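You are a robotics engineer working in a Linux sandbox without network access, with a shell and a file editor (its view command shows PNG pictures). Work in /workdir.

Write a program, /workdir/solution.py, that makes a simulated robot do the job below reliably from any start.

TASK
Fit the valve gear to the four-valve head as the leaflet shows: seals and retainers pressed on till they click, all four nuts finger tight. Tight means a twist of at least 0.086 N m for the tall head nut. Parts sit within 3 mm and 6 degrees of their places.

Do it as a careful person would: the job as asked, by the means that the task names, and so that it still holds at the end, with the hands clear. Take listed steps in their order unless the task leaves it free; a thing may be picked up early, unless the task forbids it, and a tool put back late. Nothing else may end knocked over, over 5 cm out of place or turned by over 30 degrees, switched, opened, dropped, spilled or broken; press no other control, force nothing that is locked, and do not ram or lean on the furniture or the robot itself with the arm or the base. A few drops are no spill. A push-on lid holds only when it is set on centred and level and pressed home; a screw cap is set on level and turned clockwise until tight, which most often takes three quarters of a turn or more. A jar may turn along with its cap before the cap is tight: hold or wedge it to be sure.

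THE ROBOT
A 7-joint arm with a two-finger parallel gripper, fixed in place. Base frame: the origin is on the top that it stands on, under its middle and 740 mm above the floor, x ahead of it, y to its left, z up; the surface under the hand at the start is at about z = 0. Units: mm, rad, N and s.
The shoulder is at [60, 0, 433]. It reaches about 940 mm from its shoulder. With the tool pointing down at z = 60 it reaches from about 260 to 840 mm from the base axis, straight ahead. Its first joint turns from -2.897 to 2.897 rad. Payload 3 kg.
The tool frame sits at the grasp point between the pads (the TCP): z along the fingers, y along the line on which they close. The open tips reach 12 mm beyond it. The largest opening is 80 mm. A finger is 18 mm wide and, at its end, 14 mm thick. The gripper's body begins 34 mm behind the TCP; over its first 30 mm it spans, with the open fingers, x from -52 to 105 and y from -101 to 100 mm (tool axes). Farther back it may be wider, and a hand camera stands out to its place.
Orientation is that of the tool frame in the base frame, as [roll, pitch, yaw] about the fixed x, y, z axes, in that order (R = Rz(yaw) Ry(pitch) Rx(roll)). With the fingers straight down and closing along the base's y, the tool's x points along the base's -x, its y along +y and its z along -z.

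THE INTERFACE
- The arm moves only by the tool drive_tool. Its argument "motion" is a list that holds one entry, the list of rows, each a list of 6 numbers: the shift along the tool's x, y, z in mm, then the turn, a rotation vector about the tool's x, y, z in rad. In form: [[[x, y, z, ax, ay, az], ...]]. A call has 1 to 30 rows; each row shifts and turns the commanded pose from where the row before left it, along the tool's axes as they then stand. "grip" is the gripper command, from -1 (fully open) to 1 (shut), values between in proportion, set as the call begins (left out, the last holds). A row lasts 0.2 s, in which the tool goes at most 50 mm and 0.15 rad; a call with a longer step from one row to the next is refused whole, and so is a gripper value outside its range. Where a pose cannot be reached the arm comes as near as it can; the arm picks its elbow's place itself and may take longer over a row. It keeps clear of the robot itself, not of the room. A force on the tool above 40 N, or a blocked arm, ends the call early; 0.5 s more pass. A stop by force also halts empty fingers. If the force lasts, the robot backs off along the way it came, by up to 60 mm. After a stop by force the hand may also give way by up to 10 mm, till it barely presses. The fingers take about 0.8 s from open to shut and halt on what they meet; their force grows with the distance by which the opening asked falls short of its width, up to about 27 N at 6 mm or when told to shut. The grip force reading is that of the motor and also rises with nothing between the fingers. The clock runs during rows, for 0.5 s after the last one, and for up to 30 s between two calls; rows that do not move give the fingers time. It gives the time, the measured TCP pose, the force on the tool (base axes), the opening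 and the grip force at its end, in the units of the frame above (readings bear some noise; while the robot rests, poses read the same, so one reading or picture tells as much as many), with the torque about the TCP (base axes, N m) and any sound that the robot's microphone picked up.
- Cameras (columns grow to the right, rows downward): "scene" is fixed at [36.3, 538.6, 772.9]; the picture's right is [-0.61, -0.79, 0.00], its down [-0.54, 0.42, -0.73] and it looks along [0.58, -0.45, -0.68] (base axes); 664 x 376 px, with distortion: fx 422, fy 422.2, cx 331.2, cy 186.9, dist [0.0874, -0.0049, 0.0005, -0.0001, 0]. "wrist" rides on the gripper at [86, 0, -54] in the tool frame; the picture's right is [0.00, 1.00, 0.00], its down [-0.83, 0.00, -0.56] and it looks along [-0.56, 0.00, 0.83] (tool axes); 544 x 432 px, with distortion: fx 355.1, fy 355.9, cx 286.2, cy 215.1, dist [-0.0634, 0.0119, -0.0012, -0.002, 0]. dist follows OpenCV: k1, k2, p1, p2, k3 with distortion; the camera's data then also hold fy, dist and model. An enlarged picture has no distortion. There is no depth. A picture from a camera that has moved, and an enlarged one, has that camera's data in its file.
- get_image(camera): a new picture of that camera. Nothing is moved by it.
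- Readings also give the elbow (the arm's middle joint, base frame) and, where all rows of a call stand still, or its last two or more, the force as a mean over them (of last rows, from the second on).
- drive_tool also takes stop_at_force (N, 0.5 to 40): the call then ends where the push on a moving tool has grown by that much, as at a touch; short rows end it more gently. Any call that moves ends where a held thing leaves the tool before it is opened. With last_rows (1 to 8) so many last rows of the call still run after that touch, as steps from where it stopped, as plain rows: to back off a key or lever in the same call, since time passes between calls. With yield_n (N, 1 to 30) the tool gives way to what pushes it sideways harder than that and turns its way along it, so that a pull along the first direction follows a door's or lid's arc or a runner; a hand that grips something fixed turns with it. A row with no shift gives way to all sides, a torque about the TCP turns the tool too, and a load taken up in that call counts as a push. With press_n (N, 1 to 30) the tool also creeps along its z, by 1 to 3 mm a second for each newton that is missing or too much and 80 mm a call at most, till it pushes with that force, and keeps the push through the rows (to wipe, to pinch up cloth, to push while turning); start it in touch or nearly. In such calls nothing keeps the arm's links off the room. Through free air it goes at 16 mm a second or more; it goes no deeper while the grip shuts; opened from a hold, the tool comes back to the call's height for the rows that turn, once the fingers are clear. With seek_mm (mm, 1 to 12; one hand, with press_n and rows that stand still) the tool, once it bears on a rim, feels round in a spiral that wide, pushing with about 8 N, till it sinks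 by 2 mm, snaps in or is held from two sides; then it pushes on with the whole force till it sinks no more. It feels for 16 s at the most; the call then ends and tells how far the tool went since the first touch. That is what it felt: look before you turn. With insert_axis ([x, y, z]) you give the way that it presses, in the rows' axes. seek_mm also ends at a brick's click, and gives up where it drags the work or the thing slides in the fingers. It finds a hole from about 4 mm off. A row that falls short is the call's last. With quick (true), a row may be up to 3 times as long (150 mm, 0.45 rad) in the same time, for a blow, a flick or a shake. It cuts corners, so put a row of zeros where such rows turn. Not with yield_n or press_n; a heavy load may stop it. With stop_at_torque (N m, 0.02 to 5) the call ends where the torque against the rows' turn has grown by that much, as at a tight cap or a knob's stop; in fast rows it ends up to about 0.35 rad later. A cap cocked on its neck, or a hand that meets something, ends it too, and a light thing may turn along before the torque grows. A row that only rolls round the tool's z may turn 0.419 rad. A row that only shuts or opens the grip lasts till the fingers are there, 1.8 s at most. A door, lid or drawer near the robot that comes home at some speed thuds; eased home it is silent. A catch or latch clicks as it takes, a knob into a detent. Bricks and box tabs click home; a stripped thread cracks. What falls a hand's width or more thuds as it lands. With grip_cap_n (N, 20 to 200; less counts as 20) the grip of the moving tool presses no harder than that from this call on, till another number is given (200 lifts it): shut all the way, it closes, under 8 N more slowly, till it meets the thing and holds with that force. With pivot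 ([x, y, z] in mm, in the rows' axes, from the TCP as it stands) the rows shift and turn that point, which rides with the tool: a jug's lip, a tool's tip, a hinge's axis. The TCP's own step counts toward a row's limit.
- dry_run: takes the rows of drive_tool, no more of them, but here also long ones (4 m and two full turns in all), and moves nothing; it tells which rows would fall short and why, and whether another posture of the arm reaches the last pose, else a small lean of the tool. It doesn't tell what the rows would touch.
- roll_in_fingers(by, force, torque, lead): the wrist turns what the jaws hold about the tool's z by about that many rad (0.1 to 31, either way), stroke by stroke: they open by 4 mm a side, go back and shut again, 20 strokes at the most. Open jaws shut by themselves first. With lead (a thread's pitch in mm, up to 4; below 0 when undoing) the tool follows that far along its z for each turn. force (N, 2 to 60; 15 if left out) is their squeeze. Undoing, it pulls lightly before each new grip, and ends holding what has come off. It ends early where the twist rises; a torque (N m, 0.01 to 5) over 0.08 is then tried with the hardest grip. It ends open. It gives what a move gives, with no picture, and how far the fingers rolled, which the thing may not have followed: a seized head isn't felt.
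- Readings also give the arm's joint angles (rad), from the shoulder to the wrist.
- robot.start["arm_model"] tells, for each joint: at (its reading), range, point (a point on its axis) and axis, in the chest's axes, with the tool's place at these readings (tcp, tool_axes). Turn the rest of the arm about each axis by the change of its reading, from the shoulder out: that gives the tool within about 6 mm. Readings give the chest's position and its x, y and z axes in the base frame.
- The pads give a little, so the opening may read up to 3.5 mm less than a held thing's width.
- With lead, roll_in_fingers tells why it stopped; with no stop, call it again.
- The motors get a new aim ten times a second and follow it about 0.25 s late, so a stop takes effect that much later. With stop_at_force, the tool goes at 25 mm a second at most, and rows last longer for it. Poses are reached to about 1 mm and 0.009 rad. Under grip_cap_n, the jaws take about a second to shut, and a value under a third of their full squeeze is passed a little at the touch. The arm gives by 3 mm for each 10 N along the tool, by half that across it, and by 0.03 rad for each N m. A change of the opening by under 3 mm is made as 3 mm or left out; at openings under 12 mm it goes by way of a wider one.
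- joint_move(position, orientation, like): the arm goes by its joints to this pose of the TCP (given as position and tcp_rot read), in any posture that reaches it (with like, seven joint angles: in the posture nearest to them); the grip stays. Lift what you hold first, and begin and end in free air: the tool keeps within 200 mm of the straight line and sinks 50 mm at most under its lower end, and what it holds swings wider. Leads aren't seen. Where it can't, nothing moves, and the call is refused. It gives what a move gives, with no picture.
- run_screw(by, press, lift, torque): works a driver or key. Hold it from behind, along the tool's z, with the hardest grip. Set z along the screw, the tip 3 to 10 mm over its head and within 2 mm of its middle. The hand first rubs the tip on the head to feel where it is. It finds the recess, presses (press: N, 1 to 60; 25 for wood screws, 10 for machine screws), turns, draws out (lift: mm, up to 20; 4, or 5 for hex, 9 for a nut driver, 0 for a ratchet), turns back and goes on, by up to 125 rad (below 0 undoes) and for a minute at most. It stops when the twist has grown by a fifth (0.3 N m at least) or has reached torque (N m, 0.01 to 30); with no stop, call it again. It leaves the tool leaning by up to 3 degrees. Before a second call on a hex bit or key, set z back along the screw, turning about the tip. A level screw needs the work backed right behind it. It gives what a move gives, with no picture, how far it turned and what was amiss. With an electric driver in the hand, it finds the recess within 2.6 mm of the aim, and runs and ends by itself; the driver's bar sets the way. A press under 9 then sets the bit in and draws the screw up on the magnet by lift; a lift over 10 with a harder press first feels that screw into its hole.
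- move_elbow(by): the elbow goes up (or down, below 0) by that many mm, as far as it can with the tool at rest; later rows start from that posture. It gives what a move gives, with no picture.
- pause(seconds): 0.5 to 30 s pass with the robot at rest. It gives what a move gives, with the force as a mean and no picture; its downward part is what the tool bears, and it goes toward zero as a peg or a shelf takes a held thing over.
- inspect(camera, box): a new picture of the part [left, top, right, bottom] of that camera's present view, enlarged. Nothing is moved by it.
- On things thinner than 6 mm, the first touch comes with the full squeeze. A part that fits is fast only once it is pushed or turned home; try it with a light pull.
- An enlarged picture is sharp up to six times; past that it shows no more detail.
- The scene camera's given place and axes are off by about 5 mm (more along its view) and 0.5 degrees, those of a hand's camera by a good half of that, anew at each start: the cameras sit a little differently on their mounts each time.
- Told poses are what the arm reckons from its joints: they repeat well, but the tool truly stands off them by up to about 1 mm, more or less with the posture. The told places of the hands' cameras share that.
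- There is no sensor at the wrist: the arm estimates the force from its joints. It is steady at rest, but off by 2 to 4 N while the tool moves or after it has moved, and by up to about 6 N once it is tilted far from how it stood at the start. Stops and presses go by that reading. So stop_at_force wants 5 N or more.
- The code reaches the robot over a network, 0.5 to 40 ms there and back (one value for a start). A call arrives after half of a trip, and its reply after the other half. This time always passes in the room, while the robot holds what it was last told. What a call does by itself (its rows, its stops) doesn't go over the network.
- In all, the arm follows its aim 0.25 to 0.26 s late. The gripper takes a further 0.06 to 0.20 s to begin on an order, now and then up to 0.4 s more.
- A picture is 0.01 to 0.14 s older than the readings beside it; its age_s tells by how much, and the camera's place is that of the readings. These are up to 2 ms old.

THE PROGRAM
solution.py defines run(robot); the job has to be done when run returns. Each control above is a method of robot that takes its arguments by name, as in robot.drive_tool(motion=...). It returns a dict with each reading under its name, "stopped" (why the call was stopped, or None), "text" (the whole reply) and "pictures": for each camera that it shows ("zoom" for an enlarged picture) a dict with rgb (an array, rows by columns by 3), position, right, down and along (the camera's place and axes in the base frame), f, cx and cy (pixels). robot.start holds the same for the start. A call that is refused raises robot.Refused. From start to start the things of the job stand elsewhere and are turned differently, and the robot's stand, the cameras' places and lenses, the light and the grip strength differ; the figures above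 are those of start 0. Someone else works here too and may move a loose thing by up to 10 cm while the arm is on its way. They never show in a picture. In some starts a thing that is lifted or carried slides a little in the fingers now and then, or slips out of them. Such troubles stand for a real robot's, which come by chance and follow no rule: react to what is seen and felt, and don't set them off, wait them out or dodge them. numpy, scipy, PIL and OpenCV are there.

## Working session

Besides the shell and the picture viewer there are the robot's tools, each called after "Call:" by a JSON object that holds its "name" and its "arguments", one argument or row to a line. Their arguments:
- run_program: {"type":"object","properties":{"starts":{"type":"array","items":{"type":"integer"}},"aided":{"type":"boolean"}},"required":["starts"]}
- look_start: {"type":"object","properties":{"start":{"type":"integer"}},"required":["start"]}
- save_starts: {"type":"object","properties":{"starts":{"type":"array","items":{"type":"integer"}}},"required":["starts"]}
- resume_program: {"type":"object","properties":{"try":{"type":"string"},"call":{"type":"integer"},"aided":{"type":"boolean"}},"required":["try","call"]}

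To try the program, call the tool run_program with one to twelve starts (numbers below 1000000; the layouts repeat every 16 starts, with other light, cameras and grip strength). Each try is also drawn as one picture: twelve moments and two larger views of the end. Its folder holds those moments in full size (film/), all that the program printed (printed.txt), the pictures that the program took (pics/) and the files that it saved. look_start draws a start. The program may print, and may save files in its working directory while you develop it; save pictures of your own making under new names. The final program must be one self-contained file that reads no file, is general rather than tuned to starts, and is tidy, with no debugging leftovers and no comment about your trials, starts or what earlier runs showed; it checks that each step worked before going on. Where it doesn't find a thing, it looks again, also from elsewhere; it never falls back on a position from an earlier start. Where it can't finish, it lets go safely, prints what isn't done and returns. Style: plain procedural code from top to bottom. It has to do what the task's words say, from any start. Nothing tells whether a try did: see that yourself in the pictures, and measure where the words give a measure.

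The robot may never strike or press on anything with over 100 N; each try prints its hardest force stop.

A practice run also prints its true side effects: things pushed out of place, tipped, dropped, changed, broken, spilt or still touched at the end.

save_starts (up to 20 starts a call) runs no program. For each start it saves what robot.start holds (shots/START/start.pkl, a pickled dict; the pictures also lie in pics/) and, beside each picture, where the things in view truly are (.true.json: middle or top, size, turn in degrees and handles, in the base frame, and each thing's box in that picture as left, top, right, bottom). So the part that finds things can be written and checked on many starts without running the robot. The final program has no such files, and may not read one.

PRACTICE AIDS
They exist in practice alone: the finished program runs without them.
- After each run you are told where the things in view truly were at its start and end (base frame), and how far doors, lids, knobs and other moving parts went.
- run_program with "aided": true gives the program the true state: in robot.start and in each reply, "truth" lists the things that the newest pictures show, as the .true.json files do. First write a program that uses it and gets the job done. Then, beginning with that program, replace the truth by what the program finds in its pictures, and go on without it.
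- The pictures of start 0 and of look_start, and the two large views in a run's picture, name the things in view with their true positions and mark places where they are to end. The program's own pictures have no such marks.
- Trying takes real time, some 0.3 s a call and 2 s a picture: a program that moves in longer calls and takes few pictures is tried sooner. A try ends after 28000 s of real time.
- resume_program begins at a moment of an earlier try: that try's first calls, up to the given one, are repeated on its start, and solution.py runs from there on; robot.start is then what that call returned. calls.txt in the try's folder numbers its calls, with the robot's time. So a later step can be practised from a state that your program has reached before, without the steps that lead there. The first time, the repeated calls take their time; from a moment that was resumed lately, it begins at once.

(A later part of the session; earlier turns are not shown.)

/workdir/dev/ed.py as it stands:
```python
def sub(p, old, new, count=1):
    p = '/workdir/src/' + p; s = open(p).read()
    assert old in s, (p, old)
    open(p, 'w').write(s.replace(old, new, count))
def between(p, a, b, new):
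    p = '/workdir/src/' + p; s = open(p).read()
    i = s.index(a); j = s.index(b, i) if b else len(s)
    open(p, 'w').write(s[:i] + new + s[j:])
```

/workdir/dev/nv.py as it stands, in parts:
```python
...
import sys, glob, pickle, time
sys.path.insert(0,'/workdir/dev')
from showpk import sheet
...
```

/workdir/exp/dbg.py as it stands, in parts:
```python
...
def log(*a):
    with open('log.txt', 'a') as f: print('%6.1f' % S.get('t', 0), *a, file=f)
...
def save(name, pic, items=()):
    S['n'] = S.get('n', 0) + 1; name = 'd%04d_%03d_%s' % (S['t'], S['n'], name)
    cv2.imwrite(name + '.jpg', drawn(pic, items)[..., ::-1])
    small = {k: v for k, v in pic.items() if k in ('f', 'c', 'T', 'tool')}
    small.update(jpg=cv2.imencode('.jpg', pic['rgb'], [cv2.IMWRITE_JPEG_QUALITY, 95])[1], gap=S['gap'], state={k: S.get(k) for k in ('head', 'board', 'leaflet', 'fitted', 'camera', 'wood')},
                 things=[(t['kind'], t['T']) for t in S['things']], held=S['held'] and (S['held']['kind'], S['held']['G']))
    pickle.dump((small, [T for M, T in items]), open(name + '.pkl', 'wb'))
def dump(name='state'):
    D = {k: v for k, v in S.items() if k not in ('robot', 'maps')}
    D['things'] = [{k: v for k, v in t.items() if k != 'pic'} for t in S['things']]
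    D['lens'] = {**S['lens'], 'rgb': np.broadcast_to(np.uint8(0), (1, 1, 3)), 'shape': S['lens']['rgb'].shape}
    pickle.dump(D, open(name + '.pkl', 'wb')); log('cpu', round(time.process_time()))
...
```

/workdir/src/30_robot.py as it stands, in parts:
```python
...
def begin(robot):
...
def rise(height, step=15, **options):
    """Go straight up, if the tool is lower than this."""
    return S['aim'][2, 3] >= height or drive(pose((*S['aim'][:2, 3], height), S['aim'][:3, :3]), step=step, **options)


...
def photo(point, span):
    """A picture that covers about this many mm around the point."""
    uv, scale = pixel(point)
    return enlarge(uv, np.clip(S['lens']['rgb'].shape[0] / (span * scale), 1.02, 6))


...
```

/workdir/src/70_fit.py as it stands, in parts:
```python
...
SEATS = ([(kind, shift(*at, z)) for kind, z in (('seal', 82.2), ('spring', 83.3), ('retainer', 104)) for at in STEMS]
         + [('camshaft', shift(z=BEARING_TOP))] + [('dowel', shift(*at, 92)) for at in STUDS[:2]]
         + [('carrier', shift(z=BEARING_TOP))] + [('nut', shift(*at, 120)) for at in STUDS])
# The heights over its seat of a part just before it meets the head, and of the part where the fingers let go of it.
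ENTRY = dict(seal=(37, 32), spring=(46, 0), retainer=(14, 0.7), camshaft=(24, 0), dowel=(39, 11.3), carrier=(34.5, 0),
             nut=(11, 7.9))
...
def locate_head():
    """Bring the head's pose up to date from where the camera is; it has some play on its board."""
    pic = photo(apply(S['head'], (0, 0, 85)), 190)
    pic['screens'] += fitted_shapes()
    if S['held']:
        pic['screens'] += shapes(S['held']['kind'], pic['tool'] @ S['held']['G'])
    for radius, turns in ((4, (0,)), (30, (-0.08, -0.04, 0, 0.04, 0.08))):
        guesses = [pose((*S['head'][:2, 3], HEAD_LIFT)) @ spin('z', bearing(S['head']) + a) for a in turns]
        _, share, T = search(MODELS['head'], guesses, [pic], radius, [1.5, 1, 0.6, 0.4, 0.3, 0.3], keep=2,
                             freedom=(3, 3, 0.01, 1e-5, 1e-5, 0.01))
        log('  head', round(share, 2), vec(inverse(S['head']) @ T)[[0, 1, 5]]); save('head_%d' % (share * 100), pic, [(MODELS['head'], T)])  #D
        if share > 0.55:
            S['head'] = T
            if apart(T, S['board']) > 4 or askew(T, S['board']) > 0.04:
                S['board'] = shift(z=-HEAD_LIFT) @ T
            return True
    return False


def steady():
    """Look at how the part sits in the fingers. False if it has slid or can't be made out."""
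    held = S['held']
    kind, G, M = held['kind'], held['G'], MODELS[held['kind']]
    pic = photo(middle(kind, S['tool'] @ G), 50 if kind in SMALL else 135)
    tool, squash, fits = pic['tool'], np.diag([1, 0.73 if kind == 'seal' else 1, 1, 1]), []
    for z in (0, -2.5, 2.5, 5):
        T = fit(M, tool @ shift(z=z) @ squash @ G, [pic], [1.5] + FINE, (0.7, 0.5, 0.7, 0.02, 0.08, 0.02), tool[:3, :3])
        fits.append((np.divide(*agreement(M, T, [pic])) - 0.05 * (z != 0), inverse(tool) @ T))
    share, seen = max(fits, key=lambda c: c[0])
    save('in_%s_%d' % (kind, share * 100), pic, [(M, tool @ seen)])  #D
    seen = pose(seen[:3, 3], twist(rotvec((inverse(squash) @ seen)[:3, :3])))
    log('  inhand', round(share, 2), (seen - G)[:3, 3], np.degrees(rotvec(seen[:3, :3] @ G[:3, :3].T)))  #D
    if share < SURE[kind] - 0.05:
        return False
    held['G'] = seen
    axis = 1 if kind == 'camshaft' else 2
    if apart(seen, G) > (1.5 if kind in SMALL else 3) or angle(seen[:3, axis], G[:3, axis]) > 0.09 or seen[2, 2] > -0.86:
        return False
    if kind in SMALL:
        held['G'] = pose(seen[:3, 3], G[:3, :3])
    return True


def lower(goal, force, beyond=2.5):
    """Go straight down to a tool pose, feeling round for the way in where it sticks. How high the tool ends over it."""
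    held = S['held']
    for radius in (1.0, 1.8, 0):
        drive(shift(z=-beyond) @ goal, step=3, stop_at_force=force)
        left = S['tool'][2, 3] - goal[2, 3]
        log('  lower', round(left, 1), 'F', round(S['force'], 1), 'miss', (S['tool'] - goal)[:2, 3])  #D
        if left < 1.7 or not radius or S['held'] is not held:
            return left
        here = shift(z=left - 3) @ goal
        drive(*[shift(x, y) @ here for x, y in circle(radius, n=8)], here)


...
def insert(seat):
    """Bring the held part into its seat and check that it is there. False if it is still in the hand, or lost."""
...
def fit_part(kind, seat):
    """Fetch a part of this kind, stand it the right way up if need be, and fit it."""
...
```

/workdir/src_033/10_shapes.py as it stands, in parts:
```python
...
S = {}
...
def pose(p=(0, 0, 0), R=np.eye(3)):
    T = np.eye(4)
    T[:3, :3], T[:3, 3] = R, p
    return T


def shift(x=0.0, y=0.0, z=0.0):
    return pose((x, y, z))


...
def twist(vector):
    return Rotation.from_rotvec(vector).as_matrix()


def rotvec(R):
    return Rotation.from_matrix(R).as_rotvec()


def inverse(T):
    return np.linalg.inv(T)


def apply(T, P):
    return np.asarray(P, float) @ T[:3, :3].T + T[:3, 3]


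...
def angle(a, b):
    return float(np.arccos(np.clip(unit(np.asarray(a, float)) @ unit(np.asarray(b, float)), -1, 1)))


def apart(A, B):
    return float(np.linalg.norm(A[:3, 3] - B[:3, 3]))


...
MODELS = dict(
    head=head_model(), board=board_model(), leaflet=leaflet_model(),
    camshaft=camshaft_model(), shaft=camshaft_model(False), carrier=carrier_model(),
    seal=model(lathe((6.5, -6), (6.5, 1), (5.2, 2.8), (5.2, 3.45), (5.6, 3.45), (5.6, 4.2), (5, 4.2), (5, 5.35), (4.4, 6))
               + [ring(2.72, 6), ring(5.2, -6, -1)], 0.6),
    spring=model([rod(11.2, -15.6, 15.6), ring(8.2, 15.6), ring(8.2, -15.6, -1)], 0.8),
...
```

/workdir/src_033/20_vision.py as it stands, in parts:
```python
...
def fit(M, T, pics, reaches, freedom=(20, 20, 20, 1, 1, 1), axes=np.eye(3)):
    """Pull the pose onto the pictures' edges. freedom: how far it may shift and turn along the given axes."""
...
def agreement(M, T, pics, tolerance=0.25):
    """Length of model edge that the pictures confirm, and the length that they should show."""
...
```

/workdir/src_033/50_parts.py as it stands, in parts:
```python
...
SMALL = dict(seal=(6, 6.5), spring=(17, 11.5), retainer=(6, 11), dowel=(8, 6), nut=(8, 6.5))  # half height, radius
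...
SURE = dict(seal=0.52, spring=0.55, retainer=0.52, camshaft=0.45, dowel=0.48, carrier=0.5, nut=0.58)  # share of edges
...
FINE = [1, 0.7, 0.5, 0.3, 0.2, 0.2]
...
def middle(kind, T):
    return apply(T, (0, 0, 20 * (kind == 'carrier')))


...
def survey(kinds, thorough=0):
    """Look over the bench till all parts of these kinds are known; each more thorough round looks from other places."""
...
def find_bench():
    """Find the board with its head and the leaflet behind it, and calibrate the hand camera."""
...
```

```bash
cd /workdir && cat > /tmp/e.py <<'EOF'
import sys; sys.path.insert(0,'/workdir/dev')
from ed import *
sub('70_fit.py', "seal=(37, 32)", "seal=(37, 24)")
between('70_fit.py', 'def steady():', 'def lower(', '''def in_hand():
    """The held part's pose in the tool frame as the camera shows it, or None if it isn't near where it was."""
    kind, G = S['held']['kind'], S['held']['G']
    M, pic = MODELS[kind], photo(middle(kind, S['tool'] @ G), 50 if kind in SMALL else 135)
    tool, squash, fits = pic['tool'], np.diag([1, 0.73 if kind == 'seal' else 1, 1, 1]), []
    for z in (0, -2.5, 2.5, 5):
        T = fit(M, tool @ shift(z=z) @ squash @ G, [pic], [1.5] + FINE, (0.7, 0.5, 0.7, 0.02, 0.08, 0.02), tool[:3, :3])
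        fits.append((np.divide(*agreement(M, T, [pic])) - 0.05 * (z != 0), inverse(tool) @ T))
    share, seen = max(fits, key=lambda c: c[0])
    save('in_%s_%d' % (kind, share * 100), pic, [(M, tool @ seen)])  #D
    seen = pose(seen[:3, 3], twist(rotvec((inverse(squash) @ seen)[:3, :3])))
    log('  inhand', round(share, 2), (seen - G)[:3, 3], np.degrees(rotvec(seen[:3, :3] @ G[:3, :3].T)))  #D
    return seen if share > SURE[kind] - 0.05 else None


def steady():
    """Look at how the part sits in the fingers. False if it has slid or can't be made out."""
    held, seen = S['held'], in_hand()
    if seen is None:
        return False
    kind, G, held['G'] = held['kind'], held['G'], seen
    axis = 1 if kind == 'camshaft' else 2
    if apart(seen, G) > (1.5 if kind in SMALL else 3) or angle(seen[:3, axis], G[:3, axis]) > 0.09 or seen[2, 2] > -0.86:
        return False
    if kind in SMALL:
        held['G'] = pose(seen[:3, 3], G[:3, :3])
    return True


''')
sub('70_fit.py', '''    if S['held']:
        left = lower(shift(z=release) @ goal, 10, 0 if kind in ('seal', 'dowel') else 2.5)
        if S['held'] and left > (2.5 if kind in ('nut', 'camshaft', 'carrier') else 5):
            rise(goal[2, 3] + entry + 15, 5)
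            return False
''', '''    if S['held'] and kind == 'seal':
        lower(shift(z=30) @ goal, 10, 0)  # gently at first: stuck on the stem's tip, it would slide up between the fingers
    if S['held']:
        left = lower(shift(z=release) @ goal, 20 if kind == 'seal' else 10, 0 if kind in ('seal', 'dowel') else 2.5)
        if S['held'] and (left > (5 if kind in ('spring', 'retainer', 'dowel') else 2.5) or kind == 'seal' and in_hand() is None):
            rise(goal[2, 3] + entry + 15, 5)
            return False
''')
EOF
python3 /tmp/e.py && cat > exp/seal.py <<'EOF'


_push_home = push_home
def push_home(kind, seat):
    if kind == 'seal':
        pic = photo(apply(S['head'] @ seat, (0, 0, 14)), 70); save('dropped', pic)
    return _push_home(kind, seat)

def run(robot):
    begin(robot)
    find_bench(); survey(['seal', 'spring', 'retainer']); dump('survey')
    for kind, seat in SEATS[:4]:
        log('=====', kind, seat[:3, 3])
        ok = fit_part(kind, seat)
        print(kind, ok, round(S['t']), end='; ')
        if not ok or S['t'] > 800: break
    rise(200)
EOF
./mk.sh seal; cat src/50_parts.py
```

```text
1869 solution.py
# ---------------------------------------------------------------- finding the loose parts

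COUNT = dict(seal=4, spring=4, retainer=4, camshaft=1, dowel=2, carrier=1, nut=4)
SMALL = dict(seal=(6, 6.5), spring=(17, 11.5), retainer=(6, 11), dowel=(8, 6), nut=(8, 6.5))  # half height, radius
TINTS = dict(seal=(-0.68, 0.08), spring=(-0.3, -0.52), retainer=(0.03, 0.4), nut=(-0.15, -0.28), dowel=(-0.08, -0.1))
SURE = dict(seal=0.52, spring=0.55, retainer=0.52, camshaft=0.45, dowel=0.48, carrier=0.5, nut=0.58)  # share of edges
BEYOND_DOUBT = 0.11  # by how much a share has to pass SURE for no second look to be needed
FINE = [1, 0.7, 0.5, 0.3, 0.2, 0.2]


def cover(pic, solids, margin):
    """The mask of the picture that the solids take up, widened by so many pixels."""
    mask = np.zeros(pic['rgb'].shape[:2], np.uint8)
    for _, corners in solids:
        uv, depth = project(pic, corners)
        if depth.min() > 5:
            cv2.fillConvexPoly(mask, cv2.convexHull(np.clip(uv, -9000, 9000).astype(np.int32)), 1)
    return cv2.dilate(mask, np.ones((2 * margin + 1,) * 2, np.uint8)) > 0


def on_table(point):
    x, y, _ = apply(inverse(S['board']), point)
    return abs(x) < 560 and -240 < y < 340


def ground(P):
    """The height of the table, the board, the head's plate or the head's floor under each point."""
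    x, y, _ = apply(inverse(S['board']), P).T
    return np.select([(abs(x) < 56) & (abs(y) < 68), (abs(x) < 87) & (abs(y) < 79), (abs(x) < 350) & (abs(y + 10) < 140)],
                     [FLOOR_TOP, PLATE_TOP, BOARD_TOP], 0.0)


def screened(pic, but=None):
    """The picture, with all that is known to block its view."""
    pic['screens'] += obstacles(but)
    return pic


def spots(pic, size, least, known):
    """Places at which something of about this radius stands out from the ground: how clearly, where, and its tint."""
    scale = pic['f'] / (pic['T'][2, 3] - BOARD_TOP)
    rgb = cv2.GaussianBlur(pic['rgb'], (0, 0), 0.8 * scale)
    L = np.log(rgb.astype(np.float32) + 8)
    d = L - np.log(cv2.medianBlur(rgb, 2 * int((14 + 1.5 * size) * scale) + 1).astype(np.float32) + 8)
    odd = np.sqrt(4 * (np.diff(d) ** 2).sum(2) + d.mean(2) ** 2)
    odd[cover(pic, known, 2) | cover(pic, pic['screens'], int(12 * scale))] = 0
    strength, weight, mean = (cv2.GaussianBlur(a, (0, 0), size * scale / 2) for a in (odd, odd ** 2, L * odd[..., None] ** 2))
    peaks = np.argwhere((strength > least) & (strength == cv2.dilate(strength, np.ones((int(2 * size * scale) | 1,) * 2))))
    out = []
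    for v, u in peaks:
        around = sample(strength, (circle(3 * size * scale) + (u, v))[None])[0]
        clear = strength[v, u] - 0.8 * np.minimum(around[:16], around[16:]).max()
        point = at_height(pic, (u, v), BOARD_TOP + size / 2)[0]
        if clear > least and on_table(point) and min(u, v, odd.shape[1] - u, odd.shape[0] - v) > 8:
            out.append((clear, point, -np.diff(mean[v, u] / weight[v, u] - S['wood'])))
    return out


def attitudes(kind):
    """Groups of ways in which a part may rest (standing, lying, leaning), each way with the height of its origin."""
    if kind == 'camshaft':
        return [[(spin('z', a) @ spin('x', b), 17 + 40 * abs(b)) for a in np.arange(0, 6.28, 0.1309) for b in (0, -0.2, 0.2)]]
    if kind == 'carrier':
        return [[(spin('z', a), 0) for a in np.arange(0, 3.14, 0.1122)]]
    (half, radius), ended = SMALL[kind], kind in ('seal', 'retainer', 'nut')
    groups = []
    for tilts in ([0] + [180] * ended, [90], [30, 60] + [125, 155] * ended):
        groups.append([])
        for tilt in np.radians(tilts):
            count = max(int(21 * np.sin(tilt)), 3 if kind == 'nut' else 1)
            groups[-1] += [(spin('z', 2 * np.pi * k / count + 0.35 * k * (count == 3)) @ spin('y', tilt) @ spin('z', np.pi / 6),
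                            np.hypot(half * np.cos(tilt), radius * np.sin(tilt))) for k in range(count)]
    return groups


def levels(pic, uv, spread):
    """The heights at which something seen at this pixel may rest; those in between are for leaning on an edge."""
    heights = (0, 6, BOARD_TOP, 17, PLATE_TOP, FLOOR_TOP)
    under = [ground(at_height(pic, uv, z + 8) + level(circle(spread, n=8), 0)) for z in heights]
    return [z for z, g in zip(heights, under) if g.min() <= z <= g.max()] or [BOARD_TOP]


def corners_of(kind, T=np.eye(4)):
    return apply(T, np.concatenate([corners for _, corners in MODELS[kind]['solids']]))


def blue(pic, point):
    """Where the picture has the springs' colour, with the gaps between the coils closed."""
    if 'blue' not in pic:
        scale = pic['f'] / project(pic, point)[1][0]
        L = np.log(cv2.GaussianBlur(pic['rgb'].astype(np.float32), (0, 0), 0.15 * scale) + 8) - S['wood']
        mask = np.clip((L[..., 2] - L[..., 0] - 0.45) * 700, 0, 160).astype(np.uint8)
        disc = cv2.getStructuringElement(cv2.MORPH_ELLIPSE, (int(9 * scale) | 1,) * 2)
        rgb = cv2.cvtColor(cv2.morphologyEx(mask, cv2.MORPH_CLOSE, disc) + 60, cv2.COLOR_GRAY2RGB)
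        pic['blue'] = {'rgb': rgb, **{key: pic[key] for key in ('f', 'c', 'T', 'screens')}}
    return pic['blue']


def rested(kind, T, pics):
    """The pose squared up with the ground, if the part stands or lies flat on it."""
    half, radius = SMALL[kind]
    axis = T[:3, 2]
    flat = abs(axis[2]) < 0.7
    aim = unit(axis * (1, 1, 0)) if flat else np.array([0, 0, np.sign(axis[2])])
    height = ground(T[:3, 3]) + (radius if flat else half)
    if angle(axis, aim) > (0.35 if kind == 'spring' else 0.25) or abs(height - T[2, 3]) > 3.5:
        return T
    p = at_height(pics[-1], project(pics[-1], T[:3, 3])[0], height)[0]
    return refined(kind, pose(p, twist(unit(np.cross(axis, aim)) * angle(axis, aim)) @ T[:3, :3]), pics)


def refined(kind, T, pics):
    """The pose shifted and turned over the ground to where it fits the pictures best."""
    freedom = (2, 2, 0.02, 1e-4, 1e-4, 0.1)
    if kind == 'spring' and abs(T[2, 2]) < 0.95:
        return fit(MODELS['coil'], T, [blue(pic, T[:3, 3]) for pic in pics], [1.5, 1, 1], freedom)
    return search(MODELS[kind], [T], pics, 4 if kind == 'spring' else 0.5, FINE, 1, 3, freedom=freedom)[2]


def support(kind, T, pics):
    """The share of a part's edges that the pictures confirm at this pose; none if something else takes up its place."""
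    if any((planes[:, :3] @ middle(kind, T) - planes[:, 3]).max() < 2 for planes, _ in pics[0]['screens']):
        return 0.0
    if kind == 'spring':
        found, total = agreement(MODELS['coil'], T, [blue(pic, T[:3, 3]) for pic in pics], 1.0)
    else:
        found, total = agreement(MODELS[kind], T, pics, 0.2 if kind in SMALL else 0.4)
    return found / max(total, (70 if kind in SMALL else 300) * len(pics))


def settled(kind, guesses, pics, radius):
    """The best pose near one of the guesses, with its worth: more if it rests on the ground in an ordinary way."""
    depth = 3 if len(pics) > 1 else 0.3
    if kind == 'spring':
        masks = [blue(pic, guesses[0][:3, 3]) for pic in pics]
        worth, _, T = search(MODELS['coil'], guesses, masks, radius, [3, 2, 1.5, 1, 1], 4, 1.2, freedom=(3, 3, depth, 0.1, 0.1, 0.15))
    elif kind in SMALL:
        worth, _, T = search(MODELS[kind], guesses, pics, radius, [1.5] + FINE, 4, 3, freedom=(3, 3, depth, 0.15, 0.15, 0.15))
    else:
        worth, _, T = search(MODELS['shaft' if kind == 'camshaft' else kind], guesses, pics, radius,
                             [3, 2, 1.5, 1, 0.7, 0.5, 0.4], 6, 1, freedom=(9, 9, 3, 0.15, 0.15, 0.15))
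    T = rested(kind, T, pics) if kind in SMALL else T
    corners = corners_of(kind, T)
    if kind in SMALL and 0.01 < abs(T[2, 2]) < 0.9999 and not (kind == 'retainer' and -0.75 < T[2, 2] < -0.5):
        worth -= 8 if np.ptp(ground(1.2 * corners - 0.2 * T[:3, 3])) else 20
    return worth - 2 * np.clip(abs((corners[:, 2] - ground(corners)).min()) - 1.5, 0, 8), T


def identify(kind, point, pics, radius, guesses=()):
    """The pose of a part of this kind near the point: its worth, the confirmed share of its edges and the pose."""
    uv = project(pics[0], point)[0]
    found = [settled(kind, [pose(at_height(pics[0], uv, z + height)[0]) @ R for R, height in group], pics, radius)
             for z in levels(pics[0], uv, 14 if kind in SMALL else 25) for group in attitudes(kind)]
    worth, T = max(found + [settled(kind, [T], pics, radius) for T in guesses], key=lambda c: c[0])
    if kind in SMALL and 0.3 < support(kind, T, pics) < 0.72:
        nearby = [T @ pose(R=twist((*w, 0))) for r in (0.15, 0.3) for w in circle(r, n=8)]
        worth, T = max((worth, T), settled(kind, nearby, pics, 4), key=lambda c: c[0])
    if kind == 'camshaft':
        T = rolled(T, pics)[2]
    return worth, support(kind, T, pics), T


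def rolled(T, pics):
    """The camshaft's pose with the turn about its axis that the lobes show."""
    M, rolls = MODELS['camshaft'], [T @ spin('y', a) for a in np.arange(0, 6.28, 0.1745)]
    rolls.sort(key=lambda U: np.dot(agreement(M, U, pics, 0.5), (-1, 0.4)))
    return search(M, rolls[:4], pics, 1, [1, 0.7, 0.5, 0.4], freedom=(9, 9, 3, 0.15, 0.15, 0.15))


def add(kind, T, share=1.0, tries=0):
    S['things'].append(dict(kind=kind, T=T, share=share, tries=tries, failed=[], blocked=False))
    return S['things'][-1]


def forget(thing):
    S['things'] = [other for other in S['things'] if other is not thing]


def loose(kind):
    return [thing for thing in S['things'] if thing['kind'] == kind]


def surety(thing):
    return thing['share'] - SURE[thing['kind']]


def missing(kind, margin=BEYOND_DOUBT):
    """How many parts of this kind are still to be found. A part counts if it was made out with this margin to spare."""
    return COUNT[kind] - sum(k == kind for k, _ in S['fitted']) - sum(surety(thing) > margin for thing in loose(kind))


def credible(kind, T, share):
    """Whether a match is good enough. It has to be better at a place where a closer look has shown nothing before."""
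    return share > SURE[kind] + 0.1 * sum(k == kind and apart(T, U) < 10 for k, U in S['refuted'])


def middle(kind, T):
    return apply(T, (0, 0, 20 * (kind == 'carrier')))


def in_line(point, eye, margin=4):
    """The known part that lies on the line of sight to this point, or None."""
    for thing in sorted(S['things'], key=surety, reverse=True):
        solids = [(planes, C + margin * unit(C - C.mean(0))) for planes, C in shapes(thing['kind'], thing['T'])]
        if hidden((point + unit(point - eye) * 30)[None], eye, solids, -margin)[0]:
            return thing


def large_part(kind, wide, guesses):
    """Look for the camshaft or the carrier in a wide picture, and make sure of it in an enlarged one."""
    M = MODELS['shaft' if kind == 'camshaft' else kind]
    bare = dict(rgb=wide['rgb'], f=wide['f'], c=wide['c'], T=wide['T'], screens=[],
                blank=cover(wide, fixtures() + loose_shapes() + wide['screens'], 3))
    h, w = wide['rgb'].shape[:2]
    places = at_height(wide, [(w * a, h * b) for a in (0.3, 0.7) for b in (0.28, 0.72)], 10)
    turns = attitudes(kind)[0][::3 if kind == 'camshaft' else 1]
    ranked = [slide(M, pose(p + (0, 0, height)) @ R, bare, 130, 0.8) for p in places for R, height in turns]
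    tried = []
    for worth, T in sorted(ranked, key=lambda c: -c[0])[:60]:
        point = middle(kind, T)
        if len(tried) == guesses or not on_table(point) or any(np.linalg.norm(point - p) < 45 for p in tried):
            continue
        if worth > (-0.11 if kind == 'camshaft' else -0.03) * outline(M, T, bare)[3].sum():
            tried.append(point)
            pic = screened(photo(point, 170))
            _, share, T = identify(kind, T[:3, 3], [pic], 25)
            save('big_%s_%d' % (kind, share * 100), pic, [(MODELS[kind], T)]); log('  big', kind, round(worth), round(share, 2), vec(T))  #D
            if credible(kind, T, share) and len(showing(MODELS[kind], T, pic)) > 350:
                return add(kind, T, share)


def scan(centre, sought, least, on_head=False):
    """From where the camera is, find missing parts of the sought kinds around a point; if asked, on the head as well."""
    wide = photo(centre, 9999)
    save('wide', wide)  #D
    for kind in ('carrier', 'camshaft'):
        if kind in sought and missing(kind) > 0:
            large_part(kind, wide, 3)
    size, found, seen = np.array(S['lens']['rgb'].shape[1::-1]), [], []
    for corner in ((0, 0), (1, 0), (0, 1), (1, 1)) * any(kind in SMALL for kind in sought):
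        found += spots(enlarge(size * corner, 1.9), 7, least, fixtures()[2 * on_head:])
    for clear, point, tint in sorted(found, key=lambda c: -c[0]):
        off = {kind: np.linalg.norm(tint - TINTS[kind]) for kind in SMALL}
        kinds = [kind for kind in SMALL if off[kind] < min(0.35, min(off.values()) + 0.16) or sought == [kind] and clear > 0.7]
        rival = in_line(point, wide['T'][:3, 3])
        if any(np.linalg.norm(point - p) < 11 for p in seen) or rival and surety(rival) > BEYOND_DOUBT:
            continue
        if any(kind in sought and missing(kind) > 0 for kind in kinds):
            seen.append(point)
            pic = screened(photo(point, 60), rival)
            (worth, share, T), kind = max(((identify(kind, point, [pic], 14), kind) for kind in kinds), key=lambda c: c[0][0])
            save('%s_%d' % (kind, share * 100), pic, [(MODELS[kind], T)]); log('  spot', round(clear, 2), tint, kind, round(worth), round(share, 2), T[:3, 3], round(np.degrees(angle(T[:3, 2], (0, 0, 1)))), rival and rival['kind'])  #D
            if credible(kind, T, share) and worth > 0:
                rival = rival if rival and apart(rival['T'], T) < (14 if rival['kind'] in SMALL else 40) else None
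                if not rival or share - SURE[kind] > surety(rival):
                    forget(rival)
                    add(kind, T, share)
        elif kinds and all(np.linalg.norm(point - p) > 11 for p in S['used']):
            S['used'].append(point)


def survey(kinds, thorough=0):
    """Look over the bench till all parts of these kinds are known; each more thorough round looks from other places."""
    places = [[(0, 10), (250, 10), (-250, 10)], [(x, y) for y in (-90, 130) for x in (110, -110, 360, -360)],
              [(x, y) for y in (0, 170, -150) for x in (0, 200, -200, 400, -400)]][thorough]
    for x, y in places:
        centre = apply(S['board'], (x, y, BOARD_TOP))
        if any(missing(kind) > 0 for kind in kinds):
            if view(centre, 440 - 70 * thorough, headings=bearing(S['board']) + np.arange(8) * np.pi / 4):
                scan(centre, kinds, 0.22 - 0.05 * thorough, thorough > 0)


def seek(kind, near=None):
    """Find the parts of a kind that aren't where they were thought to be: first close by, then all over the bench."""
    log('SEEK', kind, near, missing(kind), missing(kind, 0))  #D
    if near is not None:
        centre, unlike = np.r_[near[:2], BOARD_TOP], (0, 0, -1)
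        for by in (0, 0.6):
            if missing(kind) > 0 and view(centre, 360, unlike=unlike, by=by):
                unlike = (S['tool'] @ S['camera'])[:3, 2]
                scan(centre, [kind], 0.2, True)
    for thorough in range(3):
        if missing(kind, 0) > 0:
            survey([kind], thorough)


def find_bench():
    """Find the board with its head and the leaflet behind it, and calibrate the hand camera."""
    pics, calibrated, head = [straightened(S['robot'].start['pictures']['scene'])], False, None
    S['leaflet'] = shift(z=-999)
    rise(370, 40)
    for k in range(8):
        S['board'] = S['head'] = spot_board(pics) if head is None else head
        target = apply(S['head'], (0, 0, 70))
        if not view(target, 440, headings=None if k == 0 else np.radians([k * 135 + d for d in (-20, 0, 20)])):
            continue
        calibrated = calibrated or calibrate()
        head = match_head(S['head'], photo(target, 290))
        pics.append(photo(target, 9999))
        log('bench', calibrated, head is not None and vec(head), vec(inverse(S['mount']) @ S['camera'])); save('bench', pics[-1])  #D
        if head is not None:
            S['head'], S['board'] = head, pose((*head[:2, 3], 0)) @ spin('z', bearing(head))
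            leaflet = match_leaflet(pics[-1:])
            log('leaflet', leaflet is not None and vec(inverse(head) @ leaflet))  #D
            if calibrated and leaflet is not None:
                wood = np.dstack([*np.meshgrid(np.r_[-250:-100:5, 100:250:5], np.arange(-110, 120, 5)), np.full((46, 60), 12)])
                L, seen = colours(pics[-1], apply(S['board'], wood))
                S['leaflet'], S['wood'] = leaflet, np.median(L[seen], 0)
                return True
    return False
```

```bash
cd /workdir && for s in 33 36 42 44 39 49 58 43 41; do echo "== $s"; sed -n '/===== camshaft/,$p' runs/034_start$s/log.txt | grep -E "plan|place|FAILED|SLIP|passed|draw|examine|BLOCK|ROOM|=====|lower" | sed -E 's/STOP stopped in row [0-9]+: the force on the tool passed.*/40N/; s/ +/ /g' | cut -c1-105 | head -24; done | head -130
```

```text
== 33
 403.6 ===== camshaft [ 0. 0. 89.]
 407.0 examine camshaft 120 0.6 [267.6 470.22 21.78] [-1.26 0.62 0.52] 102
 407.0 plan 6.35 width 26.8 tool z [-0.07 -0.21 -0.98] G [ 0. -45.6 23.7] set -32
 432.2 place [ 148.9 35.96 34.05 -115.68 -0.04 -137.87]
 455.6 examine camshaft 95 0.58 [289.31 275.53 35.05] [-0.45 0.54 -0.56] 80
 455.6 plan 5.59 width 26.8 tool z [-0.26 0.01 -0.97] G [-0. 45.6 23.7] set 50
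 473.9 place [-211.05 -49.26 28.35 -17.63 -42.62 -42.57]
 489.0 examine camshaft 79 0.53 [646.47 364.5 28.5 ] [-5.11 3.73 -1.7 ] 86
 489.0 plan 4.66 width 26.8 tool z [-0.3 0.32 -0.9 ] G [-0. 45.6 23.7] set 50
 497.6 plan 0.23 width 26.8 tool z [-0.23 0.24 -0.94] G [-0. 45.6 23.7] direct
 527.5 lower -0.2 F 6.5 miss [0.69 0.04]
 530.7 ===== carrier
 536.5 examine carrier 368 0.8 [174.16 260.61 12.17] [-0.61 -0.36 -0.08] 0
 536.5 plan 4.22 width 17.1 tool z [-0. -0.42 -0.91] G [-14.37 -0. 39.81] set 25
 552.8 draw out [462.81 31.21 32.52 432.03]
 554.8 place [283.53 -4.38 11.35 0. 0. 165.08]
 565.6 examine carrier 352 0.77 [155.46 314.27 12.71] [-0.95 0.46 0.22] 0
== 36
1338.8 ===== camshaft [ 0. 0. 89.]
1345.3 examine camshaft 168 0.67 [ 79.32 -298.65 16.37] [-0.86 0.1 -0.33] 170
1345.3 plan 7.19 width 26.8 tool z [-0.71 -0.02 -0.7 ] G [ 0. -45.6 23.7] set -32
1360.8 place [ 224.88 -80.35 28.35 0.01 -113. 0.01]
1360.8 SLIP since 3.1 at [142.58 181.31 90.33]
1371.4 examine camshaft 138 0.64 [ 83.77 -290.72 16.4 ] [ 0.79 -0.34 0.57] 158
1371.4 plan 11.12 width 26.8 tool z [-0.37 -0.05 -0.93] G [ 0. -45.6 23.7] set 50
1392.5 place [224.88 -80.35 28.29 -0.01 130. 0. ]
1408.8 examine camshaft 115 0.57 [ 339.56 -202.64 28.24] [-1.48 13.96 0.58] 178
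1408.8 plan 6.6 width 26.8 tool z [ 0. 0.66 -0.75] G [ 0. 45.6 23.7] set 50
1421.3 plan 6.76 width 26.8 tool z [ 0.01 0.62 -0.79] G [ 0. -45.6 23.7] set 50
1429.2 plan 6.34 width 26.8 tool z [-0.02 0.66 -0.75] G [-0. 45.6 23.7] set 50
1446.2 place [224.88 -80.35 28.35 0.01 -80. 0.01]
1463.0 examine camshaft 200 0.71 [ 340.82 -241.91 28.17] [ 0.38 -25.86 -0.59] 179
1463.0 plan 6.59 width 26.8 tool z [ 0.03 0.65 -0.76] G [ 0. 45.6 23.7] set 50
1488.4 TAKE FAILED
1495.1 examine camshaft 118 0.6 [ 341.13 -230.24 28.16] [ 0.95 11.83 -0.34] 123
1495.1 plan 5.28 width 26.8 tool z [ 0.03 0.74 -0.67] G [ -0. -45.6 23.7] set -32
1502.3 plan 5.04 width 26.8 tool z [ 0.04 0.73 -0.68] G [ -0. -45.6 23.7] set -32
1509.0 plan 6.29 width 26.8 tool z [ 0.04 0.74 -0.67] G [ 0. -45.6 23.7] set -32
1515.1 AIM FAILED
1524.2 examine nut 73 0.9 [ 309.44 -308.12 18.5 ] [ 0.34 0.4 -0. ] 90
1527.7 examine nut 67 0.89 [ 422.3 -294.19 8. ] [ 0.19 0.16 -0. ] 0
1534.0 examine nut 58 0.91 [ 402.42 -135.24 18.5 ] [ 0.2 0.36 -0. ] 90
== 42
 437.1 ===== camshaft [ 0. 0. 89.]
 440.3 examine camshaft 178 0.68 [762.19 198.46 24.04] [-0.35 -0.61 -1.65] 97
 440.3 plan 5.85 width 26.8 tool z [ 0.03 0.12 -0.99] G [ 0. -45.6 23.7] set 50
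 463.3 place [ 150.56 33.75 34.05 103.2 0.08 -147.39]
 480.8 examine camshaft 126 0.62 [626.04 308.45 34.75] [ 0.45 0.58 -0.52] 83
 480.8 plan 5.49 width 26.8 tool z [-0.21 -0.21 -0.95] G [ 0. -45.6 23.7] set 50
 500.4 place [-254.36 -21.87 28.29 -0.01 50. 0.02]
 502.1 SLIP since 3.5 at [148.84 33.43 93.46]
 511.0 examine camshaft 163 0.67 [634.51 319.5 31.4 ] [ 0.25 -0.35 0.01] 24
 511.0 plan 1.75 width 26.8 tool z [ 0.08 0.39 -0.92] G [-0. 45.6 23.7] direct
 554.5 lower 0.2 F 2.8 miss [-0.3 -0.26]
== 44
 483.1 ===== camshaft [ 0. 0. 89.]
 488.1 examine camshaft 174 0.69 [238.92 146.85 21.54] [-0.68 1.34 -2.07] 11
 488.1 plan 2.04 width 26.8 tool z [-0.08 -0.2 -0.98] G [-0. 45.6 23.7] direct
 512.6 SLIP since 5.5 at [316.78 -66.06 69.77]
 527.7 examine camshaft 198 0.71 [262.92 102.49 24.5 ] [-0.25 -0.21 0.47] 82
 527.7 plan 6.08 width 26.8 tool z [-0.45 -0.32 -0.83] G [-0. 45.6 23.7] set 50
 537.4 plan 6.31 width 26.8 tool z [-0.46 -0.33 -0.82] G [ 0. 45.6 23.7] set 50
 562.1 place [210.32 -79.8 28.31 -0.09 -75. -0.11]
 577.1 examine camshaft 168 0.67 [367.78 44. 27.93] [-0.57 0.55 -1.27] 79
 577.1 plan 4.26 width 26.8 tool z [-0.52 0.54 -0.66] G [ -0. -45.6 23.7] set -32
 600.9 place [150.42 35.25 34.05 23.49 -0.01 178.41]
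 627.5 examine camshaft 85 0.57 [330.04 -80.67 34.23] [ 0.4 0.45 -1.43] 12
 627.5 plan 1.94 width 26.8 tool z [-0.15 0.14 -0.98] G [ 0. 45.6 23.7] direct
 664.1 lower 0.1 F 3.8 miss [0.53 0.12]
 667.6 ===== carrier
 676.2 examine carrier 455 0.82 [237.62 -10.31 12.18] [-0.42 -0.28 0.43] 0
 676.2 plan 4.96 width 55.4 tool z [-0.54 0.54 -0.64] G [-26.05 -0. 28.85] set 50
 687.6 place [209.58 -80.17 11.35 -0. -0. 44.89]
 699.7 examine carrier 425 0.8 [368.11 43.86 12.26] [-0.58 0.45 0.02] 0
== 39
 771.8 ===== camshaft [ 0. 0. 89.]
 780.7 examine camshaft 156 0.65 [ 369.13 -116.81 21.4 ] [ 0.48 0.34 -0.01] 14
 780.7 plan 0.94 width 26.8 tool z [-0.14 -0.13 -0.98] G [-0. 45.6 23.7] direct
 822.6 lower -0.2 F 4.3 miss [-0.7 -0.53]
 826.1 ===== carrier
 834.9 examine carrier 413 0.79 [ 159.9 -175.47 12.09] [-0.24 0.07 -0.16] 0
 834.9 plan 4.81 width 55.4 tool z [-0. 0.77 -0.64] G [-26.05 -0. 28.85] set 50
 850.1 draw out [ 14.71 60.51 451.45 431.66]
 851.2 place [224.59 -81.05 11.35 0. 0. 44.94]
 862.7 examine carrier 359 0.78 [ 290.05 -213.32 11.62] [-0.88 0.85 -0.29] 0
== 49
 534.1 ===== camshaft [ 0. 0. 89.]
 537.7 examine camshaft 194 0.72 [267.03 469.66 20.96] [-1.43 -0.08 -0.68] 99
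 537.7 plan 6.24 width 26.8 tool z [-0.1 -0.16 -0.98] G [ 0. -45.6 23.7] set -32
 562.2 place [-210.54 -49.3 28.3 87.18 -11.46 142.26]
 578.7 examine camshaft 147 0.63 [625.5 365.45 28.62] [-24.94 6.6 -0.22] 92
 578.7 plan 5.06 width 26.8 tool z [ 0.19 -0.08 -0.98] G [-0. 45.6 23.7] set 50
 594.2 plan 6.44 width 26.8 tool z [ 0.21 -0.09 -0.97] G [ 0. 45.6 23.7] set 50
 612.2 place [ 149.46 35.72 34.05 -142.8 -0. -109.58]
 628.0 examine camshaft 163 0.67 [289.8 275.19 34.92] [-0.23 0.76 -7.92] 116
 628.0 plan 6.49 width 26.8 tool z [-0.24 0. -0.97] G [-0. 45.6 23.7] set 50
 642.9 place [-165.54 -34.3 28.35 -41.6 -72.08 -49.58]
 657.0 examine camshaft 196 0.71 [603.55 346.68 27.85] [-1.53 1.12 -0.92] 79
 657.0 plan 4.44 width 26.8 tool z [-0.3 0.55 -0.78] G [ -0. -45.6 23.7] set -32
 683.5 place [ 149.46 35.72 34.05 -38.96 -0. -175.73]
 708.4 examine camshaft 139 0.65 [289.19 275.12 34.74] [-0.83 0.51 -2.62] 37
 708.4 plan 2.64 width 26.8 tool z [ 0.23 -0. -0.97] G [ 0. 45.6 23.7] direct
 744.1 lower -0.2 F 3.9 miss [0.37 0.32]
 747.2 ===== carrier
 752.1 examine carrier 390 0.82 [174.07 259.9 11.74] [-0.57 -0.47 -0.19] 0
 752.1 plan 4.22 width 17.1 tool z [-0. -0.42 -0.91] G [-14.37 0. 39.81] set 25
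 765.1 ! p [174.2 264.8 56.1] F [ 0.5 0.6 -1.5] gap 25.2 40N
 768.7 draw out [463.74 30.91 31.74 432.4 ]
 770.6 place [284.37 -4.47 11.35 -0. -0. -14.88]
 782.2 examine carrier 417 0.84 [155.06 314.69 12.13] [-0.56 0.43 0.09] 0
== 58
2691.1 ===== camshaft [ 0. 0. 89.]
2694.8 examine camshaft 142 0.64 [761.9 200.87 24.66] [1.43 2.68 0.22] 95
2694.8 plan 5.93 width 26.8 tool z [ 0.05 0.13 -0.99] G [ 0. -45.6 23.7] set 50
2720.1 place [ 152.68 36.41 34.05 103.17 0.14 -147.34]
2738.3 examine camshaft 114 0.59 [624.61 307.24 34.29] [-1.36 -2.75 -1.08] 83
2738.3 plan 5.49 width 26.8 tool z [-0.2 -0.21 -0.96] G [ 0. -45.6 23.7] set 50
2744.4 plan 5.49 width 26.8 tool z [-0.02 -0.04 -1. ] G [ 0. -45.6 23.7] set 50
2751.6 plan 5.49 width 26.8 tool z [-0.22 -0.23 -0.95] G [ 0. -45.6 23.7] set 50
2770.5 place [-282.25 10.22 28.28 -0.02 50. 0.04]
2791.7 examine camshaft 162 0.65 [347.5 -2.89 28.54] [10.79 11.69 0.58] 93
2791.7 plan 6.78 width 26.8 tool z [ 0.43 0.42 -0.8 ] G [ 0. -45.6 23.7] set 50
2800.1 plan 6.48 width 26.8 tool z [ 0.01 -0.01 -1. ] G [-0. 45.6 23.7] set -32
2810.9 plan 6.62 width 26.8 tool z [ 0.47 0.46 -0.75] G [ 0. -45.6 23.7] set 50
2821.4 AIM FAILED
2829.5 examine camshaft 147 0.63 [347.24 -3. 28.46] [-0.84 -0.66 0.04] 94
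2829.5 plan 7.04 width 26.8 tool z [ 0.08 0.06 -1. ] G [-0. 45.6 23.7] set -32
2838.1 plan 7.21 width 26.8 tool z [ 0.41 0.41 -0.82] G [-0. 45.6 23.7] set -32
2850.8 plan 6.3 width 26.8 tool z [-0.06 -0.09 -0.99] G [-0. 45.6 23.7] set -32
```

```bash
cd /workdir && for f in runs/03[34]_start*/log.txt; do awk '/===== camshaft/{on=1;next} /=====/{on=0} on && / seen /' $f | sed -E 's/ +/ /g'; done | head -40; cat exp/dbg.py | head -50
```

```text
 864.0 seen 0.75 [-0.08 0.02 -0.15 0.05 0.67 0.12]
1304.1 seen 0.83 [ 1.36 -0.28 -0.35 -0.02 2.29 0.16]
 856.4 seen 0.74 [-0.27 0.08 -0.62 -0.28 0.15 -0.15]
1451.3 seen 0.71 [ 0.12 0.07 -0.61 0.02 -1.29 0.15]
 847.4 seen 0.75 [ 0.23 0.51 0.47 -0.03 3.06 -0.08]
1056.9 seen 0.81 [ 0.02 -0.87 -0.14 -0.04 -1.86 0.07]
1062.5 seen 0.75 [ 0.27 0.53 0.23 -0.02 1.61 0.02]
1032.7 seen 0.74 [-0.49 -0.16 -0. -0.26 -0.13 -0.04]
1399.0 seen 0.76 [ 0.65 -0.6 0.72 -0.08 -0.46 -0.01]
 786.1 seen 0.75 [-0.16 -0.53 -0.38 0.05 0.8 0.24]
 781.9 seen 0.8 [ 0.31 -0.12 0.09 -0.06 -0.53 0.15]
 530.7 seen 0.7 [ 0.21 0.41 0.53 0.02 1.07 -0.09]
1960.2 seen 0.78 [ 0.74 0.35 -0.57 0.06 1.66 -0.18]
 826.1 seen 0.7 [ 0.04 0.84 -0.36 -0.07 3.58 0.1 ]
 547.5 seen 0.74 [ 0.07 -0.24 -0.08 -0.06 0.44 0.15]
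 558.2 seen 0.72 [-0.44 0.4 0.14 0.04 -3.07 -0.29]
 672.7 seen 0.72 [ 0.24 0.76 0.49 0.05 -0.27 0.08]
 667.6 seen 0.76 [0.2 0.85 0.29 0.06 1.65 0.07]
 747.2 seen 0.8 [ 0.07 0.02 0.2 0.11 -4.06 0.15]
1753.2 seen 0.79 [-0.3 0. 0.12 0.16 1.49 0.15]
3511.6 seen 0.79 [ 0.2 0.08 0.15 0.23 -0.84 -0.13]


import pickle, time
np.set_printoptions(precision=2, suppress=True, linewidth=170)
def vec(T): return np.r_[T[:3,3], np.degrees(rotvec(T[:3,:3]))]
def log(*a):
    with open('log.txt', 'a') as f: print('%6.1f' % S.get('t', 0), *a, file=f)
def brief(r, tag=''):
    log(tag, 'p', np.array(r['position']), 'F', np.array(r['force']), 'gap', r['finger_gap'], 'STOP %s' % r["stopped"][:260] if r['stopped'] else '',
          {k: v for k, v in r.items() if not k.startswith('stopped') and k not in ('t','position','force','wrist_torque','finger_gap','gripper_force','pictures','text','truth','arm_model','tcp_rot','joint angles','elbow','chest position','chest axes','stops so far','mean force',"joints allow a turn about the tool's z of")} or '')
    return r
def drawn(pic, items=()):
    im = pic['rgb'].copy()
    for M, T in items:
        for u, v in outline(M, T, pic)[1][::2]:
            cv2.circle(im, (int(u*16), int(v*16)), 12, (255,0,255), -1, cv2.LINE_AA, 4)
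    return im
def save(name, pic, items=()):
    S['n'] = S.get('n', 0) + 1; name = 'd%04d_%03d_%s' % (S['t'], S['n'], name)
    cv2.imwrite(name + '.jpg', drawn(pic, items)[..., ::-1])
    small = {k: v for k, v in pic.items() if k in ('f', 'c', 'T', 'tool')}
    small.update(jpg=cv2.imencode('.jpg', pic['rgb'], [cv2.IMWRITE_JPEG_QUALITY, 95])[1], gap=S['gap'], state={k: S.get(k) for k in ('head', 'board', 'leaflet', 'fitted', 'camera', 'wood')},
                 things=[(t['kind'], t['T']) for t in S['things']], held=S['held'] and (S['held']['kind'], S['held']['G']))
    pickle.dump((small, [T for M, T in items]), open(name + '.pkl', 'wb'))
def dump(name='state'):
    D = {k: v for k, v in S.items() if k not in ('robot', 'maps')}
    D['things'] = [{k: v for k, v in t.items() if k != 'pic'} for t in S['things']]
    D['lens'] = {**S['lens'], 'rgb': np.broadcast_to(np.uint8(0), (1, 1, 3)), 'shape': S['lens']['rgb'].shape}
    pickle.dump(D, open(name + '.pkl', 'wb')); log('cpu', round(time.process_time()))
def restore(robot, path):
    S.update(pickle.load(open(path, 'rb'))); S['robot'] = robot; S['lens']['rgb'] = np.zeros(S['lens']['shape'], np.uint8)
    if robot: note({'stopped': None, **robot.start})
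```

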